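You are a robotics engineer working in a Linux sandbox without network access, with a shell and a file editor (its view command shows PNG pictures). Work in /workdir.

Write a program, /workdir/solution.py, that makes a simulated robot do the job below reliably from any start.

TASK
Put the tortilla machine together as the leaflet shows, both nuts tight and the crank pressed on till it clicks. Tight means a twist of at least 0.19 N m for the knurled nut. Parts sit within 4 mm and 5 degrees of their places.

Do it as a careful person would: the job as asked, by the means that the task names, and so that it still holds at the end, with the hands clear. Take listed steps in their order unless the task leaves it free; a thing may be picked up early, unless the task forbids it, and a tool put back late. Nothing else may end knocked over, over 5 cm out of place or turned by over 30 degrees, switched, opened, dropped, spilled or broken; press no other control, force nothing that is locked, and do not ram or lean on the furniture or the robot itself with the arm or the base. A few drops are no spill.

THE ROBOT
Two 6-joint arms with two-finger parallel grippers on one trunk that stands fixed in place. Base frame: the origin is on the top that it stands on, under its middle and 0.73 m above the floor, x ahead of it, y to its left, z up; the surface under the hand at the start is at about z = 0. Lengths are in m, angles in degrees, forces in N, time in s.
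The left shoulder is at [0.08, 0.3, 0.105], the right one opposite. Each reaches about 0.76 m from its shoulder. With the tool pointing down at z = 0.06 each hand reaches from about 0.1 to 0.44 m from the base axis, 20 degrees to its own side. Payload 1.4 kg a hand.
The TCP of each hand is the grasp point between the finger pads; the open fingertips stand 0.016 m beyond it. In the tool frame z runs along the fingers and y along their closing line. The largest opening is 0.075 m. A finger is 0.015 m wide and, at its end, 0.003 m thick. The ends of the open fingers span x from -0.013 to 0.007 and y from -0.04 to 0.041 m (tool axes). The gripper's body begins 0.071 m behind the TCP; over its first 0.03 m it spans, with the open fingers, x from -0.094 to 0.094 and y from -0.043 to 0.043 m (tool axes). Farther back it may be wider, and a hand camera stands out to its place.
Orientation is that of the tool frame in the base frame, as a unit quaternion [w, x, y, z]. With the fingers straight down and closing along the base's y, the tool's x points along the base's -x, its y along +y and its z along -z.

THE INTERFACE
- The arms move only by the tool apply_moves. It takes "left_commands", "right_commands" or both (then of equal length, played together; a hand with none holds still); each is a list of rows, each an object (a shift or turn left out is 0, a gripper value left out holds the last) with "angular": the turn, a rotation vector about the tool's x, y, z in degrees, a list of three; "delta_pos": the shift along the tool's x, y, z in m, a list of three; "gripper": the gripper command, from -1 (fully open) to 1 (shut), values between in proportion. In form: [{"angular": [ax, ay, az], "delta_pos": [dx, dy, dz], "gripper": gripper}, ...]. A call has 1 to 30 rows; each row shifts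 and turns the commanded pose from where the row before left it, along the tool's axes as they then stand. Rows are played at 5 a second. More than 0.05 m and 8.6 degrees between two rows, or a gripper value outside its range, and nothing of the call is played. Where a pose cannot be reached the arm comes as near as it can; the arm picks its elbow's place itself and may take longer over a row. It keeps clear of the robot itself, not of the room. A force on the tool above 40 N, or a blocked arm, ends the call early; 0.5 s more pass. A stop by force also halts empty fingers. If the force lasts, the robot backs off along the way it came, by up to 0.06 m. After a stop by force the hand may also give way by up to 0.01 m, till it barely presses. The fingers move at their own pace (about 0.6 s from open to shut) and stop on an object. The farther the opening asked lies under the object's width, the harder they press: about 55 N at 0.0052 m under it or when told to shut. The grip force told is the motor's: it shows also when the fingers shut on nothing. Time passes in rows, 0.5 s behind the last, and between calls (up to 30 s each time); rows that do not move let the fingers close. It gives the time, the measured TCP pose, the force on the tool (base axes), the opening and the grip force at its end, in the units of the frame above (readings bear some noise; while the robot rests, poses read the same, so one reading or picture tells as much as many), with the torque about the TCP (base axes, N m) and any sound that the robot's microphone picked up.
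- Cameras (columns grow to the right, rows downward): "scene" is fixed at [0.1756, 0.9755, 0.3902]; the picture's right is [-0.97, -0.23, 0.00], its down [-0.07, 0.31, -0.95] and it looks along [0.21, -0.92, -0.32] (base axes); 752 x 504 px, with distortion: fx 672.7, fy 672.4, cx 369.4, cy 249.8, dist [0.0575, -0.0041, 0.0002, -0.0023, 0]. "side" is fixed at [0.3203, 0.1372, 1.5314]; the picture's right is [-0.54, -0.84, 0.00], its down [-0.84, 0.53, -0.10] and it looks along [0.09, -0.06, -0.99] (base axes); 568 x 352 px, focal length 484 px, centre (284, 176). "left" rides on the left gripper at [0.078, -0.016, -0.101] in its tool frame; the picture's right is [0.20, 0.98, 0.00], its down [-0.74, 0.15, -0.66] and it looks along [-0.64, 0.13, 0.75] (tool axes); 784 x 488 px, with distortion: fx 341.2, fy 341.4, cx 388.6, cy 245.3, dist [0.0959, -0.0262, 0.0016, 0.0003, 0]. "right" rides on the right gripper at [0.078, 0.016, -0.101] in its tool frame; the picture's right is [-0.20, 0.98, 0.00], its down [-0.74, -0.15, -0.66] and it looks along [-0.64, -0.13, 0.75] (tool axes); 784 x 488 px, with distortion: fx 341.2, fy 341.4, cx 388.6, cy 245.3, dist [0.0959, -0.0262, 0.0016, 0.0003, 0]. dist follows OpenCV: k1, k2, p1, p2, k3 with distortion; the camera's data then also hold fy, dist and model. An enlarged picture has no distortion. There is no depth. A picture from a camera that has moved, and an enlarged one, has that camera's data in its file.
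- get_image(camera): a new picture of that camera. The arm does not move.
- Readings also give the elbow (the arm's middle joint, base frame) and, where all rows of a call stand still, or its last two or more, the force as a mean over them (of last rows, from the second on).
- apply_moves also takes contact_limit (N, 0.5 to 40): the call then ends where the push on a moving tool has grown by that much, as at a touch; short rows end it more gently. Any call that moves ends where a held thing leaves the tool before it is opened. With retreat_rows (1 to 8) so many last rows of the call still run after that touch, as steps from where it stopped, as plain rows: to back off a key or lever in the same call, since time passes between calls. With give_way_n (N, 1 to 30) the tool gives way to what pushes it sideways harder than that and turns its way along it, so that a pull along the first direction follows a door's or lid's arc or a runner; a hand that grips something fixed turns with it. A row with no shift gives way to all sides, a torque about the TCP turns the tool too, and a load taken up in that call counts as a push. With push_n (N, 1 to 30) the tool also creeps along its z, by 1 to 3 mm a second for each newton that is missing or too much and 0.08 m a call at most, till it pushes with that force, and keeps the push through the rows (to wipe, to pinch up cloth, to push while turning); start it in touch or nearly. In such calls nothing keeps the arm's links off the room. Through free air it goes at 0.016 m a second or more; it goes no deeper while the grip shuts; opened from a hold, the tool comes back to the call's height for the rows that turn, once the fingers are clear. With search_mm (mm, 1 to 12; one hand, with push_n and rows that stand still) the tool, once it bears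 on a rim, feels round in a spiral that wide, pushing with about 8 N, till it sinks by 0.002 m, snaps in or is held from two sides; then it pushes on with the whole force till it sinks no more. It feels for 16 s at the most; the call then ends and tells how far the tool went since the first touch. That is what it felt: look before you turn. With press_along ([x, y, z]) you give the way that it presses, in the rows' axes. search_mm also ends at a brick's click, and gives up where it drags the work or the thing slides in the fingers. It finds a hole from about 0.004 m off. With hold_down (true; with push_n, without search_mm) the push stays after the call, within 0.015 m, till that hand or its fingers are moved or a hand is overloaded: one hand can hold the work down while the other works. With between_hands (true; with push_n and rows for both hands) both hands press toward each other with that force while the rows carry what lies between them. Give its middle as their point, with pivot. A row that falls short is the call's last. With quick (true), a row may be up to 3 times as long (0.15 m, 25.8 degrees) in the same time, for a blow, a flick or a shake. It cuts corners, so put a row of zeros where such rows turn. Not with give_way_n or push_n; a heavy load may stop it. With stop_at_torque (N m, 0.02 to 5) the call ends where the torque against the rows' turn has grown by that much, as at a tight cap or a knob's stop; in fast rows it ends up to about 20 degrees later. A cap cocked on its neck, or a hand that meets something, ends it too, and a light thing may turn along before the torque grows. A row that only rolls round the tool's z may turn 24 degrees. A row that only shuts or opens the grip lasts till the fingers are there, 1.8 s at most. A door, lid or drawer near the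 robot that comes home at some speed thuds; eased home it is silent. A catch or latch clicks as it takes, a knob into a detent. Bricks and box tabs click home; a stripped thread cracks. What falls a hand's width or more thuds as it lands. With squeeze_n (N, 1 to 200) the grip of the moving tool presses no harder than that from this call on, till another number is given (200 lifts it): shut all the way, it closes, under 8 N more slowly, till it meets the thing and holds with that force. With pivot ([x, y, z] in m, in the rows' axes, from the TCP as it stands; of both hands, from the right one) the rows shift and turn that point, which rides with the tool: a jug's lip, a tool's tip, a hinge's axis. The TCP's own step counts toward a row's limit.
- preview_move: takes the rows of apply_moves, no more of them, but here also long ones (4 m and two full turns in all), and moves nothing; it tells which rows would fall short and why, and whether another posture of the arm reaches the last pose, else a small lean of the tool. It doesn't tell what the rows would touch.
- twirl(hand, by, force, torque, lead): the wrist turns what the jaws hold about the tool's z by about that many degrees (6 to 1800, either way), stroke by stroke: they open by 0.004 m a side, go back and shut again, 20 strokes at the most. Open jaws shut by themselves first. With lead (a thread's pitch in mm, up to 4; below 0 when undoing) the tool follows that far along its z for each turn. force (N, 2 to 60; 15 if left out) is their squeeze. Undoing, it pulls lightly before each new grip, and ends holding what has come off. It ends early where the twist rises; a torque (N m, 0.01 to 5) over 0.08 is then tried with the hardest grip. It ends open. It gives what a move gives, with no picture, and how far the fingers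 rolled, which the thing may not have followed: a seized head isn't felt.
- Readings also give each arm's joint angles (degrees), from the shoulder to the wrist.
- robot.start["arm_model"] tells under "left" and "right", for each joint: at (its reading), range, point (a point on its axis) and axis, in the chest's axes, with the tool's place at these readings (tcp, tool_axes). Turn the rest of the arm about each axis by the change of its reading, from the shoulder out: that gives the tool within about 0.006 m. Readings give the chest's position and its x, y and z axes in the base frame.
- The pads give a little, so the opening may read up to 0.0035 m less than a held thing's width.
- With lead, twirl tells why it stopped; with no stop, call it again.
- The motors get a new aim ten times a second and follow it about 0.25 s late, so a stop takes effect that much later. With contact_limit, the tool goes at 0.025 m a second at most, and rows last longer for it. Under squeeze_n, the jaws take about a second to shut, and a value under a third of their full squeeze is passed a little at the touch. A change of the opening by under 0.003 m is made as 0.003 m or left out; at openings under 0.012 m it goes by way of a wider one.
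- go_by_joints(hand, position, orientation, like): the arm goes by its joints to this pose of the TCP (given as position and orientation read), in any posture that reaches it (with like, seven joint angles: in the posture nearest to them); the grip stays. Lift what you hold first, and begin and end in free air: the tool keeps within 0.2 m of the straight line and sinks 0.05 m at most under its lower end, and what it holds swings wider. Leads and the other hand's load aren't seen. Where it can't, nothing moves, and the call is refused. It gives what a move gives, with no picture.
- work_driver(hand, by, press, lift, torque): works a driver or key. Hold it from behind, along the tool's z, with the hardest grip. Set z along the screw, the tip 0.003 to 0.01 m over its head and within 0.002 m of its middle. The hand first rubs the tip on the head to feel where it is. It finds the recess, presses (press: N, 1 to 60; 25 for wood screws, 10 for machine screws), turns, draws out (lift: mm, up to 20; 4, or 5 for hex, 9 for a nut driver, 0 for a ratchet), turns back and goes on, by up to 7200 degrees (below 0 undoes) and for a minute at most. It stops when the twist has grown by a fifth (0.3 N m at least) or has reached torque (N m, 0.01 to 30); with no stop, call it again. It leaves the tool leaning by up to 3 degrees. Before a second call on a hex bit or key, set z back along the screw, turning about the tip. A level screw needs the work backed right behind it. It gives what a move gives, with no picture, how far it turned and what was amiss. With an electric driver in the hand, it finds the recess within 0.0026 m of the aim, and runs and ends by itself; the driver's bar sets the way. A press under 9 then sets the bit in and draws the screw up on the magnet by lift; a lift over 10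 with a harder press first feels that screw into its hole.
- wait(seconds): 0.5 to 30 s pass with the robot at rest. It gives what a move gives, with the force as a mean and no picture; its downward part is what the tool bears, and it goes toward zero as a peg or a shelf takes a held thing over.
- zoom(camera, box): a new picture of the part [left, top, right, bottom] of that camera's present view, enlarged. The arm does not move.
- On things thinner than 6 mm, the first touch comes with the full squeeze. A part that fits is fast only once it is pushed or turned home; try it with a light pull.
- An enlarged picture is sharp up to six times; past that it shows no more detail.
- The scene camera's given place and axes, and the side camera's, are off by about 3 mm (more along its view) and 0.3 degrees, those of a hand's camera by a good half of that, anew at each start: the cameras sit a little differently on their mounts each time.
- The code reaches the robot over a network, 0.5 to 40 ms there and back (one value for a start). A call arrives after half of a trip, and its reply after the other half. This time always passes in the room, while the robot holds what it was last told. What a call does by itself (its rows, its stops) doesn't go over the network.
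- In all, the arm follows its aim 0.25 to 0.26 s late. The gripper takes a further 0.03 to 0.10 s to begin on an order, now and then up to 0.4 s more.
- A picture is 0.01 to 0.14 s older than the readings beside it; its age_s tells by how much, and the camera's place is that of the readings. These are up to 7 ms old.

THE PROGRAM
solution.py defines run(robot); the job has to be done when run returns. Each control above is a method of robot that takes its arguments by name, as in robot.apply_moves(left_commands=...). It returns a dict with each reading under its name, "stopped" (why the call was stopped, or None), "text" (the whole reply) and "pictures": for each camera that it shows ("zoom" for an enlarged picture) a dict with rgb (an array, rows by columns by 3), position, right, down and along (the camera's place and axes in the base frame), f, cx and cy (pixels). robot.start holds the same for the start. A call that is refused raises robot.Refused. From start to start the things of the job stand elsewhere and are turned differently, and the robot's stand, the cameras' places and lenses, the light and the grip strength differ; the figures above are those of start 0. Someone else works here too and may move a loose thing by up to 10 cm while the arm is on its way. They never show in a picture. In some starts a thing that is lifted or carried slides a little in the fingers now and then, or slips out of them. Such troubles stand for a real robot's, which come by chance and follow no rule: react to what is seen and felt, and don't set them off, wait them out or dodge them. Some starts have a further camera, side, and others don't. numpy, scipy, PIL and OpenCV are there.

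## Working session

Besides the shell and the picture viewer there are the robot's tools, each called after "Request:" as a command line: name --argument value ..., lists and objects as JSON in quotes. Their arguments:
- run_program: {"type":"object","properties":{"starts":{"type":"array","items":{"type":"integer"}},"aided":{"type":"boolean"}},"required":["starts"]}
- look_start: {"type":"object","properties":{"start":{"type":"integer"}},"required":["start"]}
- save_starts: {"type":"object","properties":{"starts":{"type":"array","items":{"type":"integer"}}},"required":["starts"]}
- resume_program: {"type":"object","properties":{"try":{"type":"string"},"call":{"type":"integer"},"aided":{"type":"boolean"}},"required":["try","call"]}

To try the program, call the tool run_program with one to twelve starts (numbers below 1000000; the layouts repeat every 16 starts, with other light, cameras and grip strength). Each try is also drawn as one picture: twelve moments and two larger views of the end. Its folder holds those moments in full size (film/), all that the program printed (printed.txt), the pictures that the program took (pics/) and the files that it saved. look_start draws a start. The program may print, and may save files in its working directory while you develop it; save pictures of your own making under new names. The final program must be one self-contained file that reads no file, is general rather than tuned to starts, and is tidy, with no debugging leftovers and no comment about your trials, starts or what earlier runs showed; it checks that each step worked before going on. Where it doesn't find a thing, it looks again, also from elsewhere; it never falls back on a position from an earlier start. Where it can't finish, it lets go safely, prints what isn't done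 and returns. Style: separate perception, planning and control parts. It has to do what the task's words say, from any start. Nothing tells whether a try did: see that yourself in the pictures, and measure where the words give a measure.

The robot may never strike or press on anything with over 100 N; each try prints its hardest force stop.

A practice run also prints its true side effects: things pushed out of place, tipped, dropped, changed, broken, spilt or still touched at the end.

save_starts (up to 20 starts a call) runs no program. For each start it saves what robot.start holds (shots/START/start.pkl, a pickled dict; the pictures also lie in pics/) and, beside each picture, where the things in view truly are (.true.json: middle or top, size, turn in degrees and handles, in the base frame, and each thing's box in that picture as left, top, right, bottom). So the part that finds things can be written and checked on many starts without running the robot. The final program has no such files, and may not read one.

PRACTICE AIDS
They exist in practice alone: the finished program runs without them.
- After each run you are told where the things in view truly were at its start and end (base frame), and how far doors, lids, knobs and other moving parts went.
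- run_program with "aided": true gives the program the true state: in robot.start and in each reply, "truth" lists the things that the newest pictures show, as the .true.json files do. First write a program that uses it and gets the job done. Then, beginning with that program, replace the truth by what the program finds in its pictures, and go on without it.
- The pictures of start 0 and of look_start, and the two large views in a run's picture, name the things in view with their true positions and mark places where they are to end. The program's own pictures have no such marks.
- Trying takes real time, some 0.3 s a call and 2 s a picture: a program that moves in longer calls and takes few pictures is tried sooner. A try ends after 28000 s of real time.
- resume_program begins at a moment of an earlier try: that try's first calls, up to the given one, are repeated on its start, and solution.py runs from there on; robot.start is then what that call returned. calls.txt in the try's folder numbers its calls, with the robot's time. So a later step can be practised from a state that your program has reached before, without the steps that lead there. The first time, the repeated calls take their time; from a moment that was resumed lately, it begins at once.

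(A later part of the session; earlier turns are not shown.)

```bash
cd /workdir; cat src/f_sight.py; cat src/h_control.py
```

```text
# =============================================================================
# Perception: finding things and keeping track of them
# =============================================================================

TABLE = ((0.08, 0.66), (-0.72, 0.72))
WANTED = {FRAME: 1, SLIDE: 1, BLUE: 1, HOPPER: 1, GUARD: 1, WHITE: 1, LID: 1, BAR: 2, NUT: 2, CRANK: 1}
FIXED = (FRAME, BOARD, CRADLE, HOLDER)


@functools.lru_cache(maxsize=None)
def gripper_at(millimetres):
    return gripper_shape(millimetres * MM)


def in_level_axes(place, cov):
    """A covariance given in the base's axes, about the pose's origin, in the pose's own axes."""
    back = adjoint(pose(rotation=place[:3, :3].T))
    return back @ cov @ back.T


def first(entry):
    return entry[0]


def upright(place, height):
    return shift(*place[:2, 3], height) @ turn(z=heading(place))


def nearest_twin(kind, place, like):
    """Of the poses that look the same, the one nearest to another."""
    if kind.axis is not None:
        swing = np.cross(like[:3, kind.axis], place[:3, kind.axis])
        angle = np.arctan2(np.linalg.norm(swing), like[:3, kind.axis] @ place[:3, kind.axis])
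        return pose(place[:3, 3], turn(*np.degrees(angle) * unit(swing))[:3, :3] @ like[:3, :3])
    return min((place @ same for same in kind.same), key=lambda twin: gap(twin, like)[1])


class Sight:
    """Reads pictures into the world."""

    SURE, PROOF = 0.5, 0.12
    WINDOW = spread(8, 8, 8, 4, 4, 4)

    def __init__(self, world, start):
        self.world, self.casts, self.hints, self.stands = world, {hand: [] for hand in HANDS}, [], {}
        for hand in HANDS:
            self.calibrate(hand, start["pictures"][hand])

    def view(self, hand, picture):
        return View(picture, np.median(self.casts[hand], axis=0) if self.casts[hand] else (1, 1, 1))

    def calibrate(self, hand, picture):
        """The empty fingers show how the camera sits on the hand, and its colour cast."""
        world, view = self.world, View(picture)
        tool, camera = world.tools[hand], world.cameras[hand]
        fingers = gripper_shape(tool.opening)
        found = match(view, fingers, world.between(camera, tool)[0], world.doubt(camera, tool) + World.FLOOR)
        if found.merit > self.SURE and world.surprise(camera, tool, found) < 5:
            world.learn(camera, tool, found)
        place = world.between(camera, tool)[0]
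        spots = fingers.spots[facing_spots(fingers, inverse(place)[:3, 3])]
        colours = view.rgb[view.cells(carry(place, spots[in_sight(view, fingers, place, spots, ())]))] + 1.0
        self.casts[hand].append(np.median(colours / colours.mean(axis=1, keepdims=True), axis=0))

    def hands_before(self, hand):
        back = inverse(self.world.cameras[hand].pose)
        return [(gripper_at(round(tool.opening / MM)), back @ tool.pose, (0.7 if name == hand else 8) * MM)
                for name, tool in self.world.tools.items()]

    def things_before(self, camera, but=None):
        return [(thing.kind.shape, inverse(camera) @ thing.pose, 0.3 * MM) for thing in self.world.things
                if thing is not but and thing.kind is not BOARD]

    def track(self, hand, view, thing, slack=None, loose=None):
        """Matches a thing where it is expected; with slack, the thing or the loose body may have shifted that much."""
        world, camera = self.world, self.world.cameras[hand]
        shape, guess = thing.kind.shape, world.between(camera, thing)[0]
        covers = self.hands_before(hand) + self.things_before(camera.pose, thing)
        cov = np.linalg.inv(np.linalg.inv(world.doubt(camera, thing) + 4 * thing.kind.floor) + np.linalg.inv(self.WINDOW))
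        found = match(view, shape, guess, cov, covers)
        if slack is not None and found.length:
            lever = adjoint(inverse(world.between(loose or thing, thing)[0]))
            wide = max((match(view, shape, guess, cov + share * lever @ slack @ lever.T, covers) for share in (0.15, 1)),
                       key=lambda other: other.merit)
            if wide.merit > self.SURE and (wide.merit > found.merit + 0.05 or world.surprise(camera, thing, found) > 5):
                world.loosen(loose or thing, slack)
                found = wide
        if found.merit > 0.8 * self.SURE and world.surprise(camera, thing, found) < 6:
            world.learn(camera, thing, found)
            found.taken = True
        return found

    def track_all(self, hand, view, sought=None, slack=None):
        """Tracks the things in view, the frame first; returns the match of the one sought."""
        world, matches = self.world, {}
        camera = inverse(world.cameras[hand].pose)
        for thing in sorted(world.things, key=lambda thing: (thing.kind is not FRAME, thing is not sought,
                                                             -thing.kind.shape.radius)):
            middle = carry(camera @ thing.pose, thing.kind.shape.centre)
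            if thing is sought:
                matches[thing] = self.track(hand, view, thing, slack)
            elif thing.kind is FRAME and sought is not None:
                self.track(hand, view, thing, 4 * Tool.REST, world.tools[hand])
            elif np.linalg.norm(middle) < (0.5 if sought is None else 0.3) and middle[2] > 0:
                self.track(hand, view, thing)
        return matches.get(sought)

    def register(self, shots):
        """Places the cameras of earlier pictures by the things known so far."""
        world = self.world
        now = {hand: forward(hand, tool.q) for hand, tool in world.tools.items()}
        for shot in shots:
            world.follow(shot.hand, shot.read)
            self.track_all(shot.hand, shot.view)
            shot.camera, shot.doubt = world.cameras[shot.hand].pose, world.doubt(None, world.cameras[shot.hand])
        for hand, read in now.items():
            world.follow(hand, read)

    def discover(self, shots, kind, rests, area=TABLE):
        """Searches pictures for one more thing of a kind, and believes it if they agree on it."""
        guesses = []
        for shot in shots:
            shot.covers = shot.hands + self.things_before(shot.camera)
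            free = shot.view.free_of([cover[:2] for cover in shot.covers])
            guesses += [guess for rest in rests for guess in scan(shot.view, shot.camera, kind, rest, area, free)]
        guesses = [(score, place) for score, place in guesses if not self.taken(kind, place)]
        votes = [score + sum(s ** 3 for s, other in guesses if alike(kind, place, other, 1.6)) for score, place in guesses]
        chosen = []
        for k in np.argsort(votes)[::-1]:
            if len(chosen) < 3 + len(rests) and not any(alike(kind, guesses[k][1], other) for other in chosen):
                chosen.append(guesses[k][1])
        if not chosen:
            return None
        tilt = 0.3 if kind is FRAME or kind in STORED.values() else max(5, np.degrees(3.5 * MM / kind.shape.radius))
        best = max((verify(shots, kind, place, tilt) for place in chosen), key=first)
        if len(kind.same) == 1 and kind is not NUT:
            reverse = pose(best[1][:3, 3], turn(z=180)[:3, :3] @ best[1][:3, :3])
            best = max(best, verify(shots, kind, reverse, tilt), key=first)
        if tilt > 1 and best[1][2, 2] > 0.9:
            middle = carry(best[1], kind.shape.centre)
            flat = shift(*middle[:2], 6 * MM) @ turn(z=heading(best[1])) @ kind.rests[0]
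            evidence, *found = verify(shots, kind, flat, 0.7)
            best = max(best, (1.1 * evidence, *found), key=first)
        evidence, place, cov = best
        if evidence < self.PROOF or self.taken(kind, place):
            if evidence > 0:
                self.hints.append((evidence, kind, place))
            return None
        if kind is FRAME:
            return self.world.add(kind, upright(place, 0), spread(30, 30, 0.1, 0.05, 0.05, 10))
        return self.add(kind, place, 2 * cov + in_level_axes(place, spread(4, 4, 2, 0.2, 0.2, 1)))

    def add(self, kind, place, cov):
        """A new thing, as uncertain as the frame and by that much more."""
        frame = self.world.all(FRAME)[0]
        thing = self.world.add(kind, inverse(frame.pose) @ place, cov, frame)
        self.world.attach(thing, None)
        return thing

    def discover_boards(self, shots):
        """Finds the boards in a plan of the table that shows where the pictures saw wood."""
        step, (xs, ys) = 2.5 * MM, TABLE
        grid = np.stack(np.meshgrid(np.arange(*xs, step), np.arange(*ys, step), [8 * MM]), axis=-1)[:, :, 0]
        votes = []
        for shot in shots:
            shot.covers = shot.hands + self.things_before(shot.camera)
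            seen = carry(inverse(shot.camera), grid)
            cells = shot.view.cells(seen)
            shown = shot.view.free_of([cover[:2] for cover in shot.covers])[cells] & (seen[..., 2] > 0.05)
            votes.append(shown * (2 * shot.view.tone("wood")[cells] - 1) / np.sum(seen ** 2, axis=-1))
        plan = np.tanh(np.sum(votes, axis=0) / 10).astype(np.float32)
        half = int(BOARD.shape.radius / step) + 1
        outline = BOARD.shape.corners[[0, 2, 6, 4]]
        masks = [cv2.fillConvexPoly(np.zeros((2 * half + 1,) * 2, np.float32),
                                    np.round(carry(turn(z=yaw), outline)[:, :2] / step + half).astype(np.int32), 1)
                 for yaw in range(0, 180, 3)]
        scores = np.array([cv2.filter2D(plan, -1, mask / mask.sum(), borderType=cv2.BORDER_CONSTANT) for mask in masks])
        for _ in range(2):
            k, row, column = np.unravel_index(scores.argmax(), scores.shape)
            evidence, place, _ = verify(shots, BOARD, shift(*grid[row, column, :2]) @ turn(z=3 * k), 0.3)
            if evidence > self.PROOF:
                self.add(BOARD, upright(place, 0), spread(4, 4, 0.1, 0.05, 0.05, 1))
            scores[:, np.linalg.norm(grid - grid[row, column], axis=-1) < 0.25] = -1

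    def discover_stored(self, shots, kind):
        """Finds a part that stands in its holder, and notes the holder too."""
        thing = self.discover(shots, STORED[kind], STORED[kind].rests)
        if thing is not None:
            thing.kind = kind
            thing.place = upright(thing.place, thing.place[2, 3])
            self.stands[kind] = self.world.add(STANDS[kind], np.eye(4), World.FLOOR, thing)
        return thing

    def missing(self):
        return [kind for kind, count in WANTED.items() for _ in range(count - len(self.world.all(kind)))]

    def discover_missing(self, shots, area=TABLE):
        """Searches the pictures for all that is not yet known, the plainest things first."""
        for kind in self.missing():
            if kind is not FRAME and not self.world.all(FRAME):
                return
            thing = self.discover_stored(shots, kind) if kind in STANDS and kind not in self.stands else None
            for rests in (kind.rests[:1], kind.rests[1:]):
                if thing is None and rests:
                    thing = self.discover(shots, kind, rests, area)
            if thing is not None and kind in (FRAME, HOPPER) and area is TABLE:
                self.register(shots)
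        if not self.world.all(BOARD):
            self.discover_boards(shots)
        self.register(shots)

    def taken(self, kind, place):
        """Whether a known thing already fills that place."""
        middle = carry(place, kind.shape.centre)
        return any(np.linalg.norm(carry(thing.pose, thing.kind.shape.centre) - middle)
                   < 0.35 * min(kind.shape.radius, thing.kind.shape.radius) + 4 * MM
                   for thing in self.world.things if thing.kind is not BOARD)


class Shot:
    """A picture kept for searching, with the camera's place and the hands that block it."""

    def __init__(self, sight, hand, view):
        world = sight.world
        self.hand, self.view, self.read = hand, view, forward(hand, world.tools[hand].q)
        self.camera, self.doubt = world.cameras[hand].pose, world.doubt(None, world.cameras[hand])
        self.hands = self.covers = sight.hands_before(hand)


def verify(shots, kind, place, tilt):
    """Refines a guess picture by picture; returns the evidence for it, its pose and covariance."""
    cov, evidence = in_level_axes(place, spread(7, 7, 1 if kind in FIXED else 5, tilt, tilt, max(tilt, 7))), 0.0
    middle = carry(place, kind.shape.centre)
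    offsets = [carry(inverse(shot.camera), middle) for shot in shots]
    ranks = [np.linalg.norm(offset) + np.hypot(*offset[:2]) for offset in offsets]
    for k in np.argsort(ranks)[:7]:
        shot, back = shots[k], inverse(shots[k].camera)
        lever = adjoint(inverse(place) @ shot.camera)
        blur = lever @ shot.doubt @ lever.T + World.FLOOR
        found = match(shot.view, kind.shape, back @ place, cov + blur, shot.covers)
        whole = 7 * kind.shape.radius * shot.view.focus[0] / 0.3
        evidence += (found.merit - 0.45) * ramp(found.length, 0.1 * whole, 0.7 * whole)
        if found.merit > 0.4:
            soften = np.linalg.inv(np.eye(6) + found.knowledge @ blur)
            pull = soften @ (found.knowledge @ to_twist(inverse(back @ place) @ found.place) + found.pull)
            cov = np.linalg.inv(np.linalg.inv(cov) + soften @ found.knowledge)
            place = place @ from_twist(cov @ pull)
    return evidence, place, (cov + cov.T) / 2


# =============================================================================
# Control: moving the hands and taking pictures
# =============================================================================

class Trouble(Exception):
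    """A step went wrong; it may be tried again."""


class Hands:
    """Sends rows to the robot and keeps the world up to date with its readings."""

    FRICTION = np.array([0.25, 0.28, 0.18, 0.22, 0.28, 0.28])
    DITHER, FULL_OPENING = 0.5, 0.075

    def __init__(self, robot, world):
        self.robot, self.world, self.reply = robot, world, robot.start
        self.aim = {hand: read_pose(robot.start, hand) for hand in HANDS}
        self.wish = {hand: world.tools[hand].q for hand in HANDS}
        self.lead = {hand: np.zeros(6) for hand in HANDS}
        self.burden = {hand: (np.zeros(3), np.zeros(3)) for hand in HANDS}

    def call(self, control, **arguments):
        try:
            self.reply = getattr(self.robot, control)(**arguments)
        except self.robot.Refused as refusal:
            raise Trouble(f"the robot refused a move ({refusal})") from refusal
        self.world.follow_reply(self.reply)
        return self.reply

    def bear(self, hand, point=np.zeros(3), force=np.zeros(3)):
        """From the next rows on, the soft joints brace themselves against a force on a point of the tool."""
        self.burden[hand] = point, force

    def command(self, hand):
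        """The pose to be commanded so that the arm comes to the joint angles wished."""
        q = self.wish[hand]
        return forward(hand, q + self.lead[hand] - yielding(hand, q, *self.burden[hand]))

    def resume_from_reading(self, hand, share):
        """Shifts the belief about the commanded pose toward where the arm has come to rest."""
        self.wish[hand] = self.world.tools[hand].q
        self.aim[hand] = blend(self.aim[hand], self.command(hand), share)

    def rows(self, hand, joints, lead=True, quick=False):
        """Rows through those joint angles, each joint led by as much as its friction holds it back."""
        if slack(np.array(joints)).min() < -2:
            raise Trouble("a pose is out of reach")
        rows = []
        for q in joints:
            self.lead[hand] = lead * np.clip(self.lead[hand] + 2 * (q - self.wish[hand]), -self.FRICTION, self.FRICTION)
            self.wish[hand] = q
            start, goal = self.aim[hand], self.command(hand)
            length, angle = gap(start, goal)
            for share in np.linspace(0, 1, 2 + int(max(length / 0.045, angle / (24 if quick else 8))))[1:]:
                step = to_twist(inverse(self.aim[hand]) @ blend(start, goal, share))
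                self.aim[hand] = self.aim[hand] @ from_twist(step)
                rows.append({"delta_pos": step[:3].tolist(), "angular": np.degrees(step[3:]).tolist()})
        return rows

    def finger_row(self, opening):
        return {"gripper": float(np.clip(1 - 2 * opening / self.FULL_OPENING, -1, 1))}

    def send(self, hand, rows, **options):
        for first in range(0, len(rows), 30):
            stopped = self.call("apply_moves", **{hand + "_commands": rows[first:first + 30]}, **options)["stopped"]
            if stopped:
                self.lead[hand], self.wish[hand] = np.zeros(6), self.world.tools[hand].q
                self.aim[hand] = forward(hand, self.wish[hand])
                raise Trouble(f"the {hand} hand was stopped ({stopped})")

    def play(self, hand, joints, opening=None, pressing=False, lead=True):
        """Moves through joint angles; unless it presses on something, an error that is left is made up for later."""
        rows = self.rows(hand, joints, lead)
        if opening is not None:
            rows[0].update(self.finger_row(opening))
        self.send(hand, rows)
        if not pressing:
            astray = gap(forward(hand, self.wish[hand]), forward(hand, self.world.tools[hand].q))[0]
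            self.resume_from_reading(hand, 0.4 if astray < 2 * MM else 0.9)

    def travel(self, hand, path, opening=None, pace=34 * MM):
        """Follows a path of joint angles, starting and ending gently."""
        joints = []
        for a, b in zip([self.wish[hand], *path], path):
            count = int(stride(a, b) / pace) + 3
            shares = np.cumsum(np.minimum(np.minimum(np.arange(count) + 1, count - np.arange(count)), 3))
            joints += [a + share / shares[-1] * (b - a) for share in shares]
        self.play(hand, joints, opening)

    def glide(self, hand, goal, pace=8 * MM, **options):
        """Moves the tool along a straight line to a true pose."""
        tool = self.world.tools[hand]
        start = tool.pose_at(self.wish[hand])
        length, angle = gap(start, goal)
        shares = np.linspace(0, 1, 2 + int(max(length, angle * 2 * MM) / pace))[1:]
        self.play(hand, tool.joints_at(np.array([blend(start, goal, share) for share in shares])), **options)

    def settle(self, hand, goal, within=0.5 * MM, tries=3):
        """Brings the tool to a true pose exactly; a fading dither frees the joints of their friction."""
        tool = self.world.tools[hand]
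        if gap(tool.pose, goal)[0] > 5 * MM:
            self.glide(hand, goal)
        for _ in range(tries):
            length, angle = gap(tool.pose, goal)
            if length < within and angle < 0.4:
                break
            dither = self.DITHER * np.linspace(1, 0, 7) * (-1) ** np.arange(7)
            self.play(hand, tool.joints_at(goal) + dither[:, None] * [1, 1, -1, 1, 1, 1], lead=False)

    def relax(self, hand):
        """Takes back the part of the command that only presses."""
        self.play(hand, [self.world.tools[hand].q] * 2, lead=False)

    def set_fingers(self, hand, opening):
        """Opens or shuts the fingers and returns the opening that they come to."""
        self.send(hand, [self.finger_row(opening), {}])
        return self.reply[hand + "_opening"]

    def picture(self, hand):
        picture = self.robot.get_image(camera=hand)["pictures"][hand]
        self.world.follow_picture(hand, picture)
        return picture
```

```bash
cd /workdir; cat src/g_plan.py
```

```text
# =============================================================================
# Planning: clearance and paths
# =============================================================================

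JOINT_LEVERS = np.array([5.5, 5.5, 5.5, 4.5, 4.0, 4.0]) * MM
AMPLE = 12 * MM


def stride(a, b):
    """About how far the hand travels between two sets of joint angles."""
    return np.linalg.norm((a - b) * JOINT_LEVERS, axis=-1)


def skin(shape, edge_count, spot_count):
    return np.vstack([points[::max(1, len(points) // count)]
                      for points, count in ((shape.points, edge_count), (shape.spots, spot_count))])


FINGERS = skin(Shape(gripper_shape(0.02).solids[1:4]), 130, 50) + [0, 0.01, 0]
PALM = skin(Shape([box((-94, 10), (-60, 60), (-78, -49)), box((-95, -15), (-29, 29), (-166, -78)),
                   box((72, 98), (-31, 31), (-124, -95)), box((-15, 72), (-14, 14), (-135, -108))]), 260, 160)
WRIST_PARTS = skin(Shape([box((-30, 74), (-35, 35), (-35, 35)), box((44, 104), (-30, 30), (-35, 100))]), 60, 20)

TRUNK = Shape([turned(2, [(0, 60), (50, 60), (108, 44)], sides=12),
               tapered([((-22, 22), (-22, 22), 108), ((-190, -146), (-22, 22), 450)])], spacing=0.1)
ARM_FOOT = Shape([turned(2, [(0, 62), (160, 62)], sides=12)], spacing=0.1)


def hand_points(opening):
    """Points on the gripper in the tool's axes, and the extra room that each is given."""
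    finger = FINGERS - [0, opening / 2, 0]
    return np.vstack([finger, finger * [1, -1, 1], PALM]), np.r_[np.zeros(2 * len(finger)), np.full(len(PALM), 3 * MM)]


def overreach(points):
    """How far points stand out toward the back of the table, where the leaflet leans and towels hang."""
    limit = np.where((points[:, 2] > 0.22) & (points[:, 1] < 0.1), 0.49, 0.51 + 0.3 * points[:, 2])
    return np.max(points[:, 0] - limit)


class Space:
    """Tells how much room a hand, and what it holds, has among the known things."""

    def __init__(self, world, hand, load=None, without=(), alone=False):
        self.tool = world.tools[hand]
        self.load = np.zeros((0, 3)) if load is None else carry(load.place, skin(load.kind.shape, 300, 100))
        things = [(thing.kind.shape, thing.pose) for thing in world.things if thing is not load and thing not in without]
        things += [(gripper_at(75), tool.pose) for tool in world.tools.values() if tool is not self.tool and not alone]
        things += [(TRUNK, np.eye(4))] + [(ARM_FOOT, shift(*arm_base(name)[:2])) for name in HANDS]
        self.things = [(shape, inverse(place), carry(place, shape.centre)) for shape, place in things]

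    def points(self, q, opening):
        frames = arm_frames(self.tool.hand, self.tool.true_joints(q))
        points, margins = hand_points(opening)
        points = np.vstack([carry(frames[-1] @ self.tool.place, np.vstack([points, self.load])),
                            carry(frames[2], WRIST_PARTS)]) + self.tool.offset
        return points, np.r_[margins, np.zeros(len(self.load)), np.full(len(WRIST_PARTS), 5 * MM)]

    def room(self, q, opening, enough=-1.0):
        """The least clearance, up to AMPLE; the search ends once it is under enough."""
        points, margins = self.points(q, opening)
        least = min(AMPLE, np.min(points[:, 2] - margins))
        low, high = points.min(axis=0), points.max(axis=0)
        for shape, back, middle in self.things:
            if least < enough:
                break
            if np.linalg.norm(middle - np.clip(middle, low, high)) < shape.radius + AMPLE:
                local = carry(back, points)
                near = np.all(np.abs(local - shape.centre) < shape.half_size + least + 5 * MM, axis=1)
                if near.any():
                    least = min(least, np.min(-shape.depth(local[near]) - margins[near]))
        return least

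    def overreach(self, q):
        return overreach(self.points(q, 0.04)[0])

    def waypoints(self, start, goal):
        """Postures above the ends, and then at random ever wider about the way."""
        ends = self.tool.pose_at(start), self.tool.pose_at(goal)
        yield from self.tool.joints_at(np.array([shift(z=rise) @ end for rise in (0.04, 0.09) for end in ends]))
        for size in np.linspace(0.4, 2.5, 500):
            share = np.clip(DICE.uniform(-0.3, 1.3), 0, 1)
            yield start + share * (goal - start) + size * DICE.normal((0, -9, -3, -3, 0, 0), (9, 10, 12, 12, 7, 14))

    def path(self, start, goal, opening):
        """Joint angles to pass through from start to goal: two trees grow from the ends until they meet."""
        ends = [(q, self.room(q, opening) - MM) for q in (start, goal)]
        farthest = max(self.overreach(start), self.overreach(goal), 0) + 12 * MM

        def free(q):
            need = min(AMPLE - MM, *(room + 0.2 * stride(q, end) for end, room in ends))
            return self.room(q, opening, need) >= need and self.overreach(q) < farthest

        def steps(a, b):
            return np.linspace(a, b, 2 + int(stride(a, b) / (7 * MM)))[1:]

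        def grow(tree, target):
            route = min(tree, key=lambda route: stride(route[-1], target))
            way = steps(route[-1], target)
            reached = len(list(itertools.takewhile(free, way)))
            if reached == len(way) or reached > 2:
                tree.append(route + [target if reached == len(way) else way[reached * 3 // 4]])
            return reached == len(way)

        def shortened(route):
            points = [q for a, b in zip(route, route[1:]) for q in np.linspace(a, b, 3, False)] + route[-1:]
            kept = [0]
            while kept[-1] < len(points) - 1:
                kept.append(next((k for k in range(len(points) - 1, kept[-1] + 1, -1)
                                  if all(map(free, DICE.permutation(steps(points[kept[-1]], points[k]))))), kept[-1] + 1))
            return [points[k] for k in kept]

        trees = [[start]], [[goal]]
        if all(map(free, DICE.permutation(steps(start, goal)))):
            return [goal]
        for count, target in enumerate(self.waypoints(start, goal)):
            near, far = trees[count % 2], trees[1 - count % 2]
            size = len(near)
            if slack(target) > 3:
                grow(near, target)
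            if len(near) > size and grow(far, near[-1][-1]):
                return shortened(shortened(trees[1][-1] + trees[0][-1][-2::-1])[::-1])[1:]
        raise Trouble(f"no free way for the {self.tool.hand} hand")


def blindness(world, hand, q, point):
    """How poorly a point is seen from those joint angles."""
    ray = carry(inverse(world.tools[hand].pose_at(q) @ world.cameras[hand].place), point)
    return np.linalg.norm(ray) + 0.4 * np.linalg.norm(unit(ray) - unit([0, -0.3, 1]))


def choose_lookout(world, hand, point):
    """Joint angles from which an idle hand sees a point well and keeps to its side of the other arm, or None."""
    side, busy, space = side_of(hand), world.tools[other_hand(hand)], Space(world, hand)
    border = np.max(side * Space(world, busy.hand, world.load(busy.hand)).points(busy.q, busy.opening)[0][:, 1])
    postures = [np.r_[yaw, reach, swing, roll] for yaw, reach, swing, roll in itertools.product(
        range(-20, 61, 10), ((-19, 110, 85), (-8, 92, 83), (8, 81, 84), (-2, 95, 68)), (75, 90, 105), range(-60, 61, 30))]
    for q in sorted(postures, key=lambda q: blindness(world, hand, q, point)):
        if (np.min(side * space.points(q, 0.0)[0][:, 1]) > border + 25 * MM
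                and space.overreach(q) < 0 and space.room(q, 0.0, AMPLE) >= AMPLE):
            return q
    return None


# =============================================================================
# Planning: grips
# =============================================================================

class Grip:
    """The tool's pose in a part's axes, and the part's width there."""

    def __init__(self, place, width, cost):
        self.place, self.width, self.cost = place, width, cost


def pinches(point, across, width, depth, cost=0.0):
    """Grips from all sides on a point (mm), closing along a direction, the tips that far past the point."""
    across = unit(across)
    aside = unit(np.cross(across, EY if abs(across[1]) < 0.9 else EX))
    for sign, angle in itertools.product(SIDES, range(0, 360, 10)):
        axes = np.c_[aside, sign * across, np.cross(aside, sign * across)]
        yield Grip(pose(np.array(point) * MM, axes) @ turn(y=angle) @ at(2, 0, depth - 15.5), width * MM, cost)


def round_pinches(point, axis, width, depth, cost=0.0):
    for angle in range(0, 180, 12):
        yield from pinches(point, turn(*angle * np.eye(3)[axis])[:3, 0], width, depth, cost)


def clear_of_part(kind, grip, opening, room):
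    points, margins = hand_points(opening)
    points = carry(grip.place, points)
    near = np.all(np.abs(points - kind.shape.centre) < kind.shape.half_size + 4 * MM, axis=1)
    return np.min(-kind.shape.depth(points[near]) - margins[near], initial=1) > room


@functools.lru_cache(maxsize=None)
def grips_of(kind):
    sets = {
        "roller": lambda: [round_pinches((0, 5, 0), 1, 46, 11), round_pinches((0, 5, 0), 1, 46, 6, 0.6)],
        "bearing bar": lambda: [pinches((x, 0, 22.8), EY, 18, depth, abs(x) / 20 + (8 - depth) / 5)
                                for x in (0, -14, 14, -36, 36) for depth in (8, 5)],
        "nut": lambda: [round_pinches((0, 0, 10), 2, 24.8, 5)],
        "gear guard": lambda: [pinches((x, -4, 96.8), EY, 12, depth, abs(x) / 60 + (16 - depth) / 8)
                               for x in (-36, -24, 24, 36) for depth in (16, 11, 7)]
        + [pinches((x, 0, z), EY, 4, 5, 0.6) for x in (-45, 45) for z in (80, 68, 56)],
        "hopper": lambda: [pinches((0, side * 49.55, 44), EY, 3, 9, 0.3) for side in SIDES]
        + [pinches((side * 35.4, y, 44), EX, 3, 9, abs(y) / 30) for side in SIDES for y in (0, -18, 18)],
        "lid": lambda: [round_pinches((0, 0, 29.5), 2, 25.4, 8)],
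        "slide": lambda: [pinches((-59, 0, 21), EY, 38.4, 7), pinches((-59, 0, 22), EX, 5.8, 9)],
        "crank": lambda: [round_pinches((0, -11, 0), 1, 20.1, 5), round_pinches((52.2, -44, 0), 1, 20, 5, 1.0)],
    }
    return [grip for grip in itertools.chain(*sets["roller" if kind in (WHITE, BLUE) else kind.name]())
            if clear_of_part(kind, grip, grip.width + 4 * MM, 0.8 * MM)]


def pokes(kind, point, direction):
    """Poses of the shut fingers, in a part's axes, whose tips push on a point (mm) in a direction."""
    aside = unit(np.cross(direction, EZ if abs(direction[2]) < 0.9 else EX))
    straight = pose(rotation=np.c_[aside, np.cross(direction, aside), direction])
    tips, grips = hand_points(0.0)[0], []
    for slant, bearing, roll in itertools.product((20, 35, 47, 58, 68), range(0, 360, 20), range(0, 360, 30)):
        place = straight @ turn(z=bearing) @ turn(y=slant) @ turn(z=roll - bearing)
        points = carry(place, tips)
        foremost = points[(points @ direction > np.max(points[tips[:, 2] > 0] @ direction) - MM) & (tips[:, 2] > 0)]
        grip = Grip(pose(np.array(point) * MM - foremost.mean(axis=0)) @ place, 0.0, (slant / 45) ** 2)
        if clear_of_part(kind, grip, 0.0, -1.2 * MM):
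            grips.append(grip)
    return grips


class Seat:
    """Where a part goes in the machine's axes, and how it gets there.

    It comes in against way_out, halts for a look at each of the stops, and may be let go early.
    The variants are the poses that count as the same, each with its cost. The seat lies where
    the parts in the bearing seats have come to lie; a part is driven on from it to its home.
    """

    def __init__(self, name, kind, place, stops, way_out=EZ, early=0.0, variants=None, home=(0, 0, 0), bearers=(), play=2.0):
        self.name, self.kind, self.place, self.bearers, self.play = name, kind, place, bearers, play * MM
        self.stops, self.way_out, self.early = np.array(stops) * MM, np.array(way_out, float), early * MM
        self.variants = variants or [(same, 0.0) for same in kind.same]
        self.home, self.part = at(*home) @ place, None

    def lie(self):
        """The pose of the part that is in this seat; of those that look the same, the one most like its home."""
        return nearest_twin(self.kind, self.part.place, self.home)

    def offset(self):
        """The level shift and turn by which the bearing parts together lie off their homes."""
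        if not self.bearers or not all(seat.part for seat in self.bearers):
            return np.eye(4)
        homes = np.vstack([carry(seat.home, seat.kind.shape.corners) for seat in self.bearers])[:, :2]
        lies = np.vstack([carry(seat.lie(), seat.kind.shape.corners) for seat in self.bearers])[:, :2]
        moments = (homes - homes.mean(axis=0)).T @ lies
        angle = np.degrees(np.arctan2(moments[0, 1] - moments[1, 0], np.trace(moments)))
        return shift(*lies.mean(axis=0)) @ turn(z=angle) @ shift(*-homes.mean(axis=0))

    def pose(self, frame, variant, height=0.0):
        return frame.pose @ self.offset() @ pose(self.way_out * height) @ self.place @ variant

    def only(self, place, like, way_out):
        """A seat at that place, for the part that is already here, turned the way it is."""
        return Seat(self.name, self.kind, place, (10,), way_out, variants=[(inverse(place) @ like, 0.0)], bearers=self.bearers)


def leaned(tool, poses, pivot, most):
    """The poses, tipped outward about a point by as little as brings them into reach."""
    axis, out = unit(np.cross(pivot - arm_base(tool.hand), EZ)), poses.copy()
    for angle in np.linspace(most, 0, 5):
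        tipped = pose(pivot) @ turn(*angle * axis) @ pose(-pivot) @ poses
        good = slack(tool.joints_at(tipped)) > 3
        out[good] = tipped[good]
    return out


def posture_costs(tool, poses):
    """Joint angles for tool poses, and a cost for nearness to the joints' limits and for leaning."""
    q = tool.joints_at(poses)
    margin = slack(q)
    lean = np.degrees(np.arccos(np.clip(-poses[..., 2, 2], -1, 1)))
    camera_height = (poses @ [0.097, 0, -0.095, 1])[..., 2]
    cost = (lean / 45) ** 2 + 2 * ramp(margin, 14, 2) ** 2 + 2 * ramp(q[..., 2], 45, 15) ** 2
    return q, np.where((margin > 2) & (camera_height > 12 * MM) & (lean < 85), cost, np.inf)


def crowding(room, least=0.7 * MM):
    return np.inf if room < least else 3 * ramp(room, 7 * MM, 0) ** 2 + 3 * ramp(room, 2.5 * MM, 0)


class Grasp:
    """A hand and a grip with which a part can be taken and brought to a seat."""

    NEAR, BACK, LIFT, SPARE = 16 * MM, 45 * MM, 28 * MM, 14 * MM

    def __init__(self, hand, grip, variant, release, cost):
        self.hand, self.grip, self.variant, self.release, self.cost = hand, grip, variant, release, cost

    @property
    def opening(self):
        return self.grip.width and self.grip.width + self.SPARE

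    def poses(self, tool, thing):
        return taking_poses(tool, thing.pose, self.grip.place[None])[0]

    def in_part_axes(self, cov):
        """A covariance given about the tool's axes, in those of the part held."""
        return adjoint(self.grip.place) @ cov @ adjoint(self.grip.place).T


def taking_poses(tool, part, places):
    """For each grip, the tool's poses on the part, near it, back from it for a look, and with the part lifted."""
    tools, origin = part @ places, part[:3, 3]
    return np.stack([tools, leaned(tool, tools @ shift(z=-Grasp.NEAR), origin, 4),
                     leaned(tool, tools @ shift(z=-Grasp.BACK), tools[0, :3, 3], 16),
                     leaned(tool, shift(z=Grasp.LIFT) @ tools, origin + Grasp.LIFT * EZ, 8)], axis=1)


def taking_cost(space, grip, joints):
    cost = 0.0
    for q in joints[:3]:
        cost = max(cost, crowding(space.room(q, grip.width and grip.width + Grasp.SPARE, 0)))
        if cost == np.inf:
            return cost
    return cost + ramp(max(space.overreach(q) for q in joints[[0, 3]]), 0, 0.1) * 6


def leaving_cost(space, seat, grip, tool):
    """The cost of letting go at the seat, and how far short of it that has to be."""
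    best, hover = (np.inf, 0.0), space.tool.joints_at(pose(seat.way_out * seat.stops[0]) @ tool)
    if space.room(hover, grip.width, 3 * MM) < 3 * MM:
        return best
    for release in np.arange(0, seat.early + 0.1 * MM, 1.5 * MM):
        there = pose(seat.way_out * release) @ tool
        poses = np.array([there, pose(seat.way_out * 8 * MM) @ there, there @ shift(z=-10 * MM), there @ shift(z=-25 * MM)])
        cost = 0.0
        for q in space.tool.joints_at(poses):
            cost = max(cost, crowding(space.room(q, grip.width + 4 * MM, 0)) if slack(q) > 0 else np.inf)
            if cost == np.inf:
                break
        best = min(best, (cost + release / (4 * MM), release))
        if cost < 0.4:
            break
    return best


def choose_grasp(world, thing, seat, grips=None, shunned=()):
    """The cheapest way to take a thing where it lies and bring it to a seat, or None."""
    grips, frame = grips or grips_of(thing.kind), world.all(FRAME)[0]
    places, own = np.array([grip.place for grip in grips]), np.array([grip.cost for grip in grips])
    options, spaces, taking = [], {}, {}
    for hand, tool in world.tools.items():
        spaces[hand] = Space(world, hand, without=[thing], alone=True)
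        taking[hand], costs = posture_costs(tool, taking_poses(tool, thing.pose, places))
        costs = own + np.maximum(costs[:, 0], 0.5 * costs.max(axis=1)) + [3 * ((hand, grip) in shunned) for grip in grips]
        usable = np.flatnonzero(np.isfinite(costs))
        for variant, extra in seat.variants:
            goals = np.array([seat.pose(frame, variant, height) for height in (0, seat.stops[0])])
            totals = costs[usable] + extra + posture_costs(tool, goals @ places[usable, None])[1].max(axis=1)
            options += [(total, hand, k, variant) for total, k in zip(totals, usable) if np.isfinite(total)]
    best, taken, tests = Grasp(None, None, None, 0.0, np.inf), {}, 0
    for total, hand, k, variant in sorted(options, key=first):
        if total > best.cost or tests > (500 if best.hand else 2500):
            break
        if (hand, k) not in taken:
            taken[hand, k] = taking_cost(spaces[hand], grips[k], taking[hand][k])
            tests += 1
        total += taken[hand, k]
        if total < best.cost:
            extra, release = leaving_cost(spaces[hand], seat, grips[k], seat.pose(frame, variant) @ grips[k].place)
            tests += 1
            if total + extra < best.cost:
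                best = Grasp(hand, grips[k], variant, release, total + extra)
    return best if best.hand else None


def choose_put(world, thing, seat, grasp):
    """The cheapest way to leave a thing that is already held at a seat, or None."""
    frame, tool, hold = world.all(FRAME)[0], world.tools[grasp.hand], inverse(thing.place)
    space, options = Space(world, grasp.hand, without=[thing], alone=True), []
    for variant, extra in seat.variants:
        goals = np.array([seat.pose(frame, variant, height) for height in (0, seat.stops[0])]) @ hold
        cost = extra + posture_costs(tool, goals)[1].max()
        if np.isfinite(cost):
            extra, release = leaving_cost(space, seat, grasp.grip, goals[0])
            options.append(Grasp(grasp.hand, grasp.grip, variant, release, cost + extra))
    return min((option for option in options if np.isfinite(option.cost)), key=lambda option: option.cost, default=None)


def widest_arc(space, nut, grip):
    """The turns of a nut's pose (degrees, clockwise) over the widest arc that a hand can follow in that grip."""
    angles = np.arange(180, -180, -6)
    joints = space.tool.joints_at(np.array([nut @ turn(z=angle) @ grip.place for angle in angles]))
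    good = np.array([slack(q) > 5 and space.room(q, grip.width + 6 * MM, 0) > 0.5 * MM for q in joints])
    runs = [list(run) for fine, run in itertools.groupby(range(2 * len(angles)), lambda k: good[k % len(angles)]) if fine]
    return 180 - 6 * np.array(max(runs, key=len, default=[])[:29])


def choose_stroke(world, nut):
    """The hand, the grip and the arc for turning a nut that stands on its stud."""
    options = []
    for hand, lean in itertools.product(HANDS, (14, 22, 30)):
        grip = Grip(at(z=11) @ turn(y=180 - lean) @ at(2, 0, -10.5), 24.8 * MM, lean / 3)
        arc = widest_arc(Space(world, hand, without=[nut], alone=True), upright(nut.pose, nut.pose[2, 3]), grip)
        options.append((grip.cost - 6 * len(arc), hand, grip, arc))
    return min(options, key=first)[1:]


def lay_by(world, thing):
    """A seat on the bare table where a part can be set down, best as it will lie in the machine."""
    frame, kind, spots = world.all(FRAME)[0], thing.kind, []
    others = [(other.kind.shape, inverse(other.pose)) for other in world.things if other is not thing]
    for x, y in itertools.product(np.arange(0.15, 0.47, 0.03), np.arange(-0.2, 0.21, 0.05)):
        for yaw in range(-180, 180, 30):
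            place = shift(x, y) @ turn(z=yaw) @ kind.rests[0]
            points = carry(place, skin(kind.shape, 40, 20)) * [1, 1, 0] + [0, 0, 4 * MM]
            if all(shape.depth(carry(back, points)).max() < -18 * MM for shape, back in others):
                askew = min(gap(turn(z=yaw), same)[1] for same in kind.same) if kind is not NUT else 0
                spots.append((inverse(frame.pose) @ place, askew / 20 + 8 * abs(x - 0.18)))
    return Seat("free spot", kind, np.eye(4), (16,), variants=sorted(spots, key=lambda spot: spot[1])[:90], play=10)


def spins(axis, angles, cost):
    return [(turn(*angle * np.eye(3)[axis]), cost(angle)) for angle in angles]


def leaflet():
    """The seats in the leaflet's order; nuts, slide and crank are first set down short of their homes."""
    rolled = spins(1, range(-180, 180, 15), lambda angle: min(abs(angle) / 6, 5))
    turned_nut = spins(2, range(0, 360, 15), lambda angle: 0.0)
    swung = spins(1, range(-30, 211, 15), lambda angle: abs(angle - 90) / 90)
    white = Seat("white roller", WHITE, at(SLOT_X, 0, AXLE_Z), (58, 31), variants=rolled)
    blue = Seat("blue roller", BLUE, at(-SLOT_X, 0, AXLE_Z), (58, 31), early=7.5, variants=rolled)
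    bars = [Seat("bearing bar", BAR, at(0, side * WALL_Y, WALL_TOP - 18.9), (34, 22.5), early=4.5) for side in SIDES]
    nuts = [Seat("nut", NUT, at(0, side * WALL_Y, BAR_TOP + 6.4), (17, 7), variants=turned_nut, home=-6.4 * EZ)
            for side in SIDES]
    guard = Seat("gear guard", GUARD, at(0, 95.1, 11.8), (52, 41.5), early=13.5)
    hopper = Seat("hopper", HOPPER, at(0, 0, BAR_TOP - 8), (26, 11.5), bearers=bars)
    lid = Seat("lid", LID, at(0, 0, BAR_TOP + 36.2), (22, 11), bearers=[hopper])
    slide = Seat("slide", SLIDE, at(-50, 0, 11.8), (80, 68), way_out=(-1, 0, 0.12), early=12, home=46.7 * EX)
    crank = Seat("crank", CRANK, at(SLOT_X, -87, AXLE_Z), (28, 17), way_out=-EY, early=1.5, variants=swung, home=8 * EY,
                 bearers=[white])
    return [white, blue, *bars, *nuts, guard, hopper, lid, slide, crank]
```

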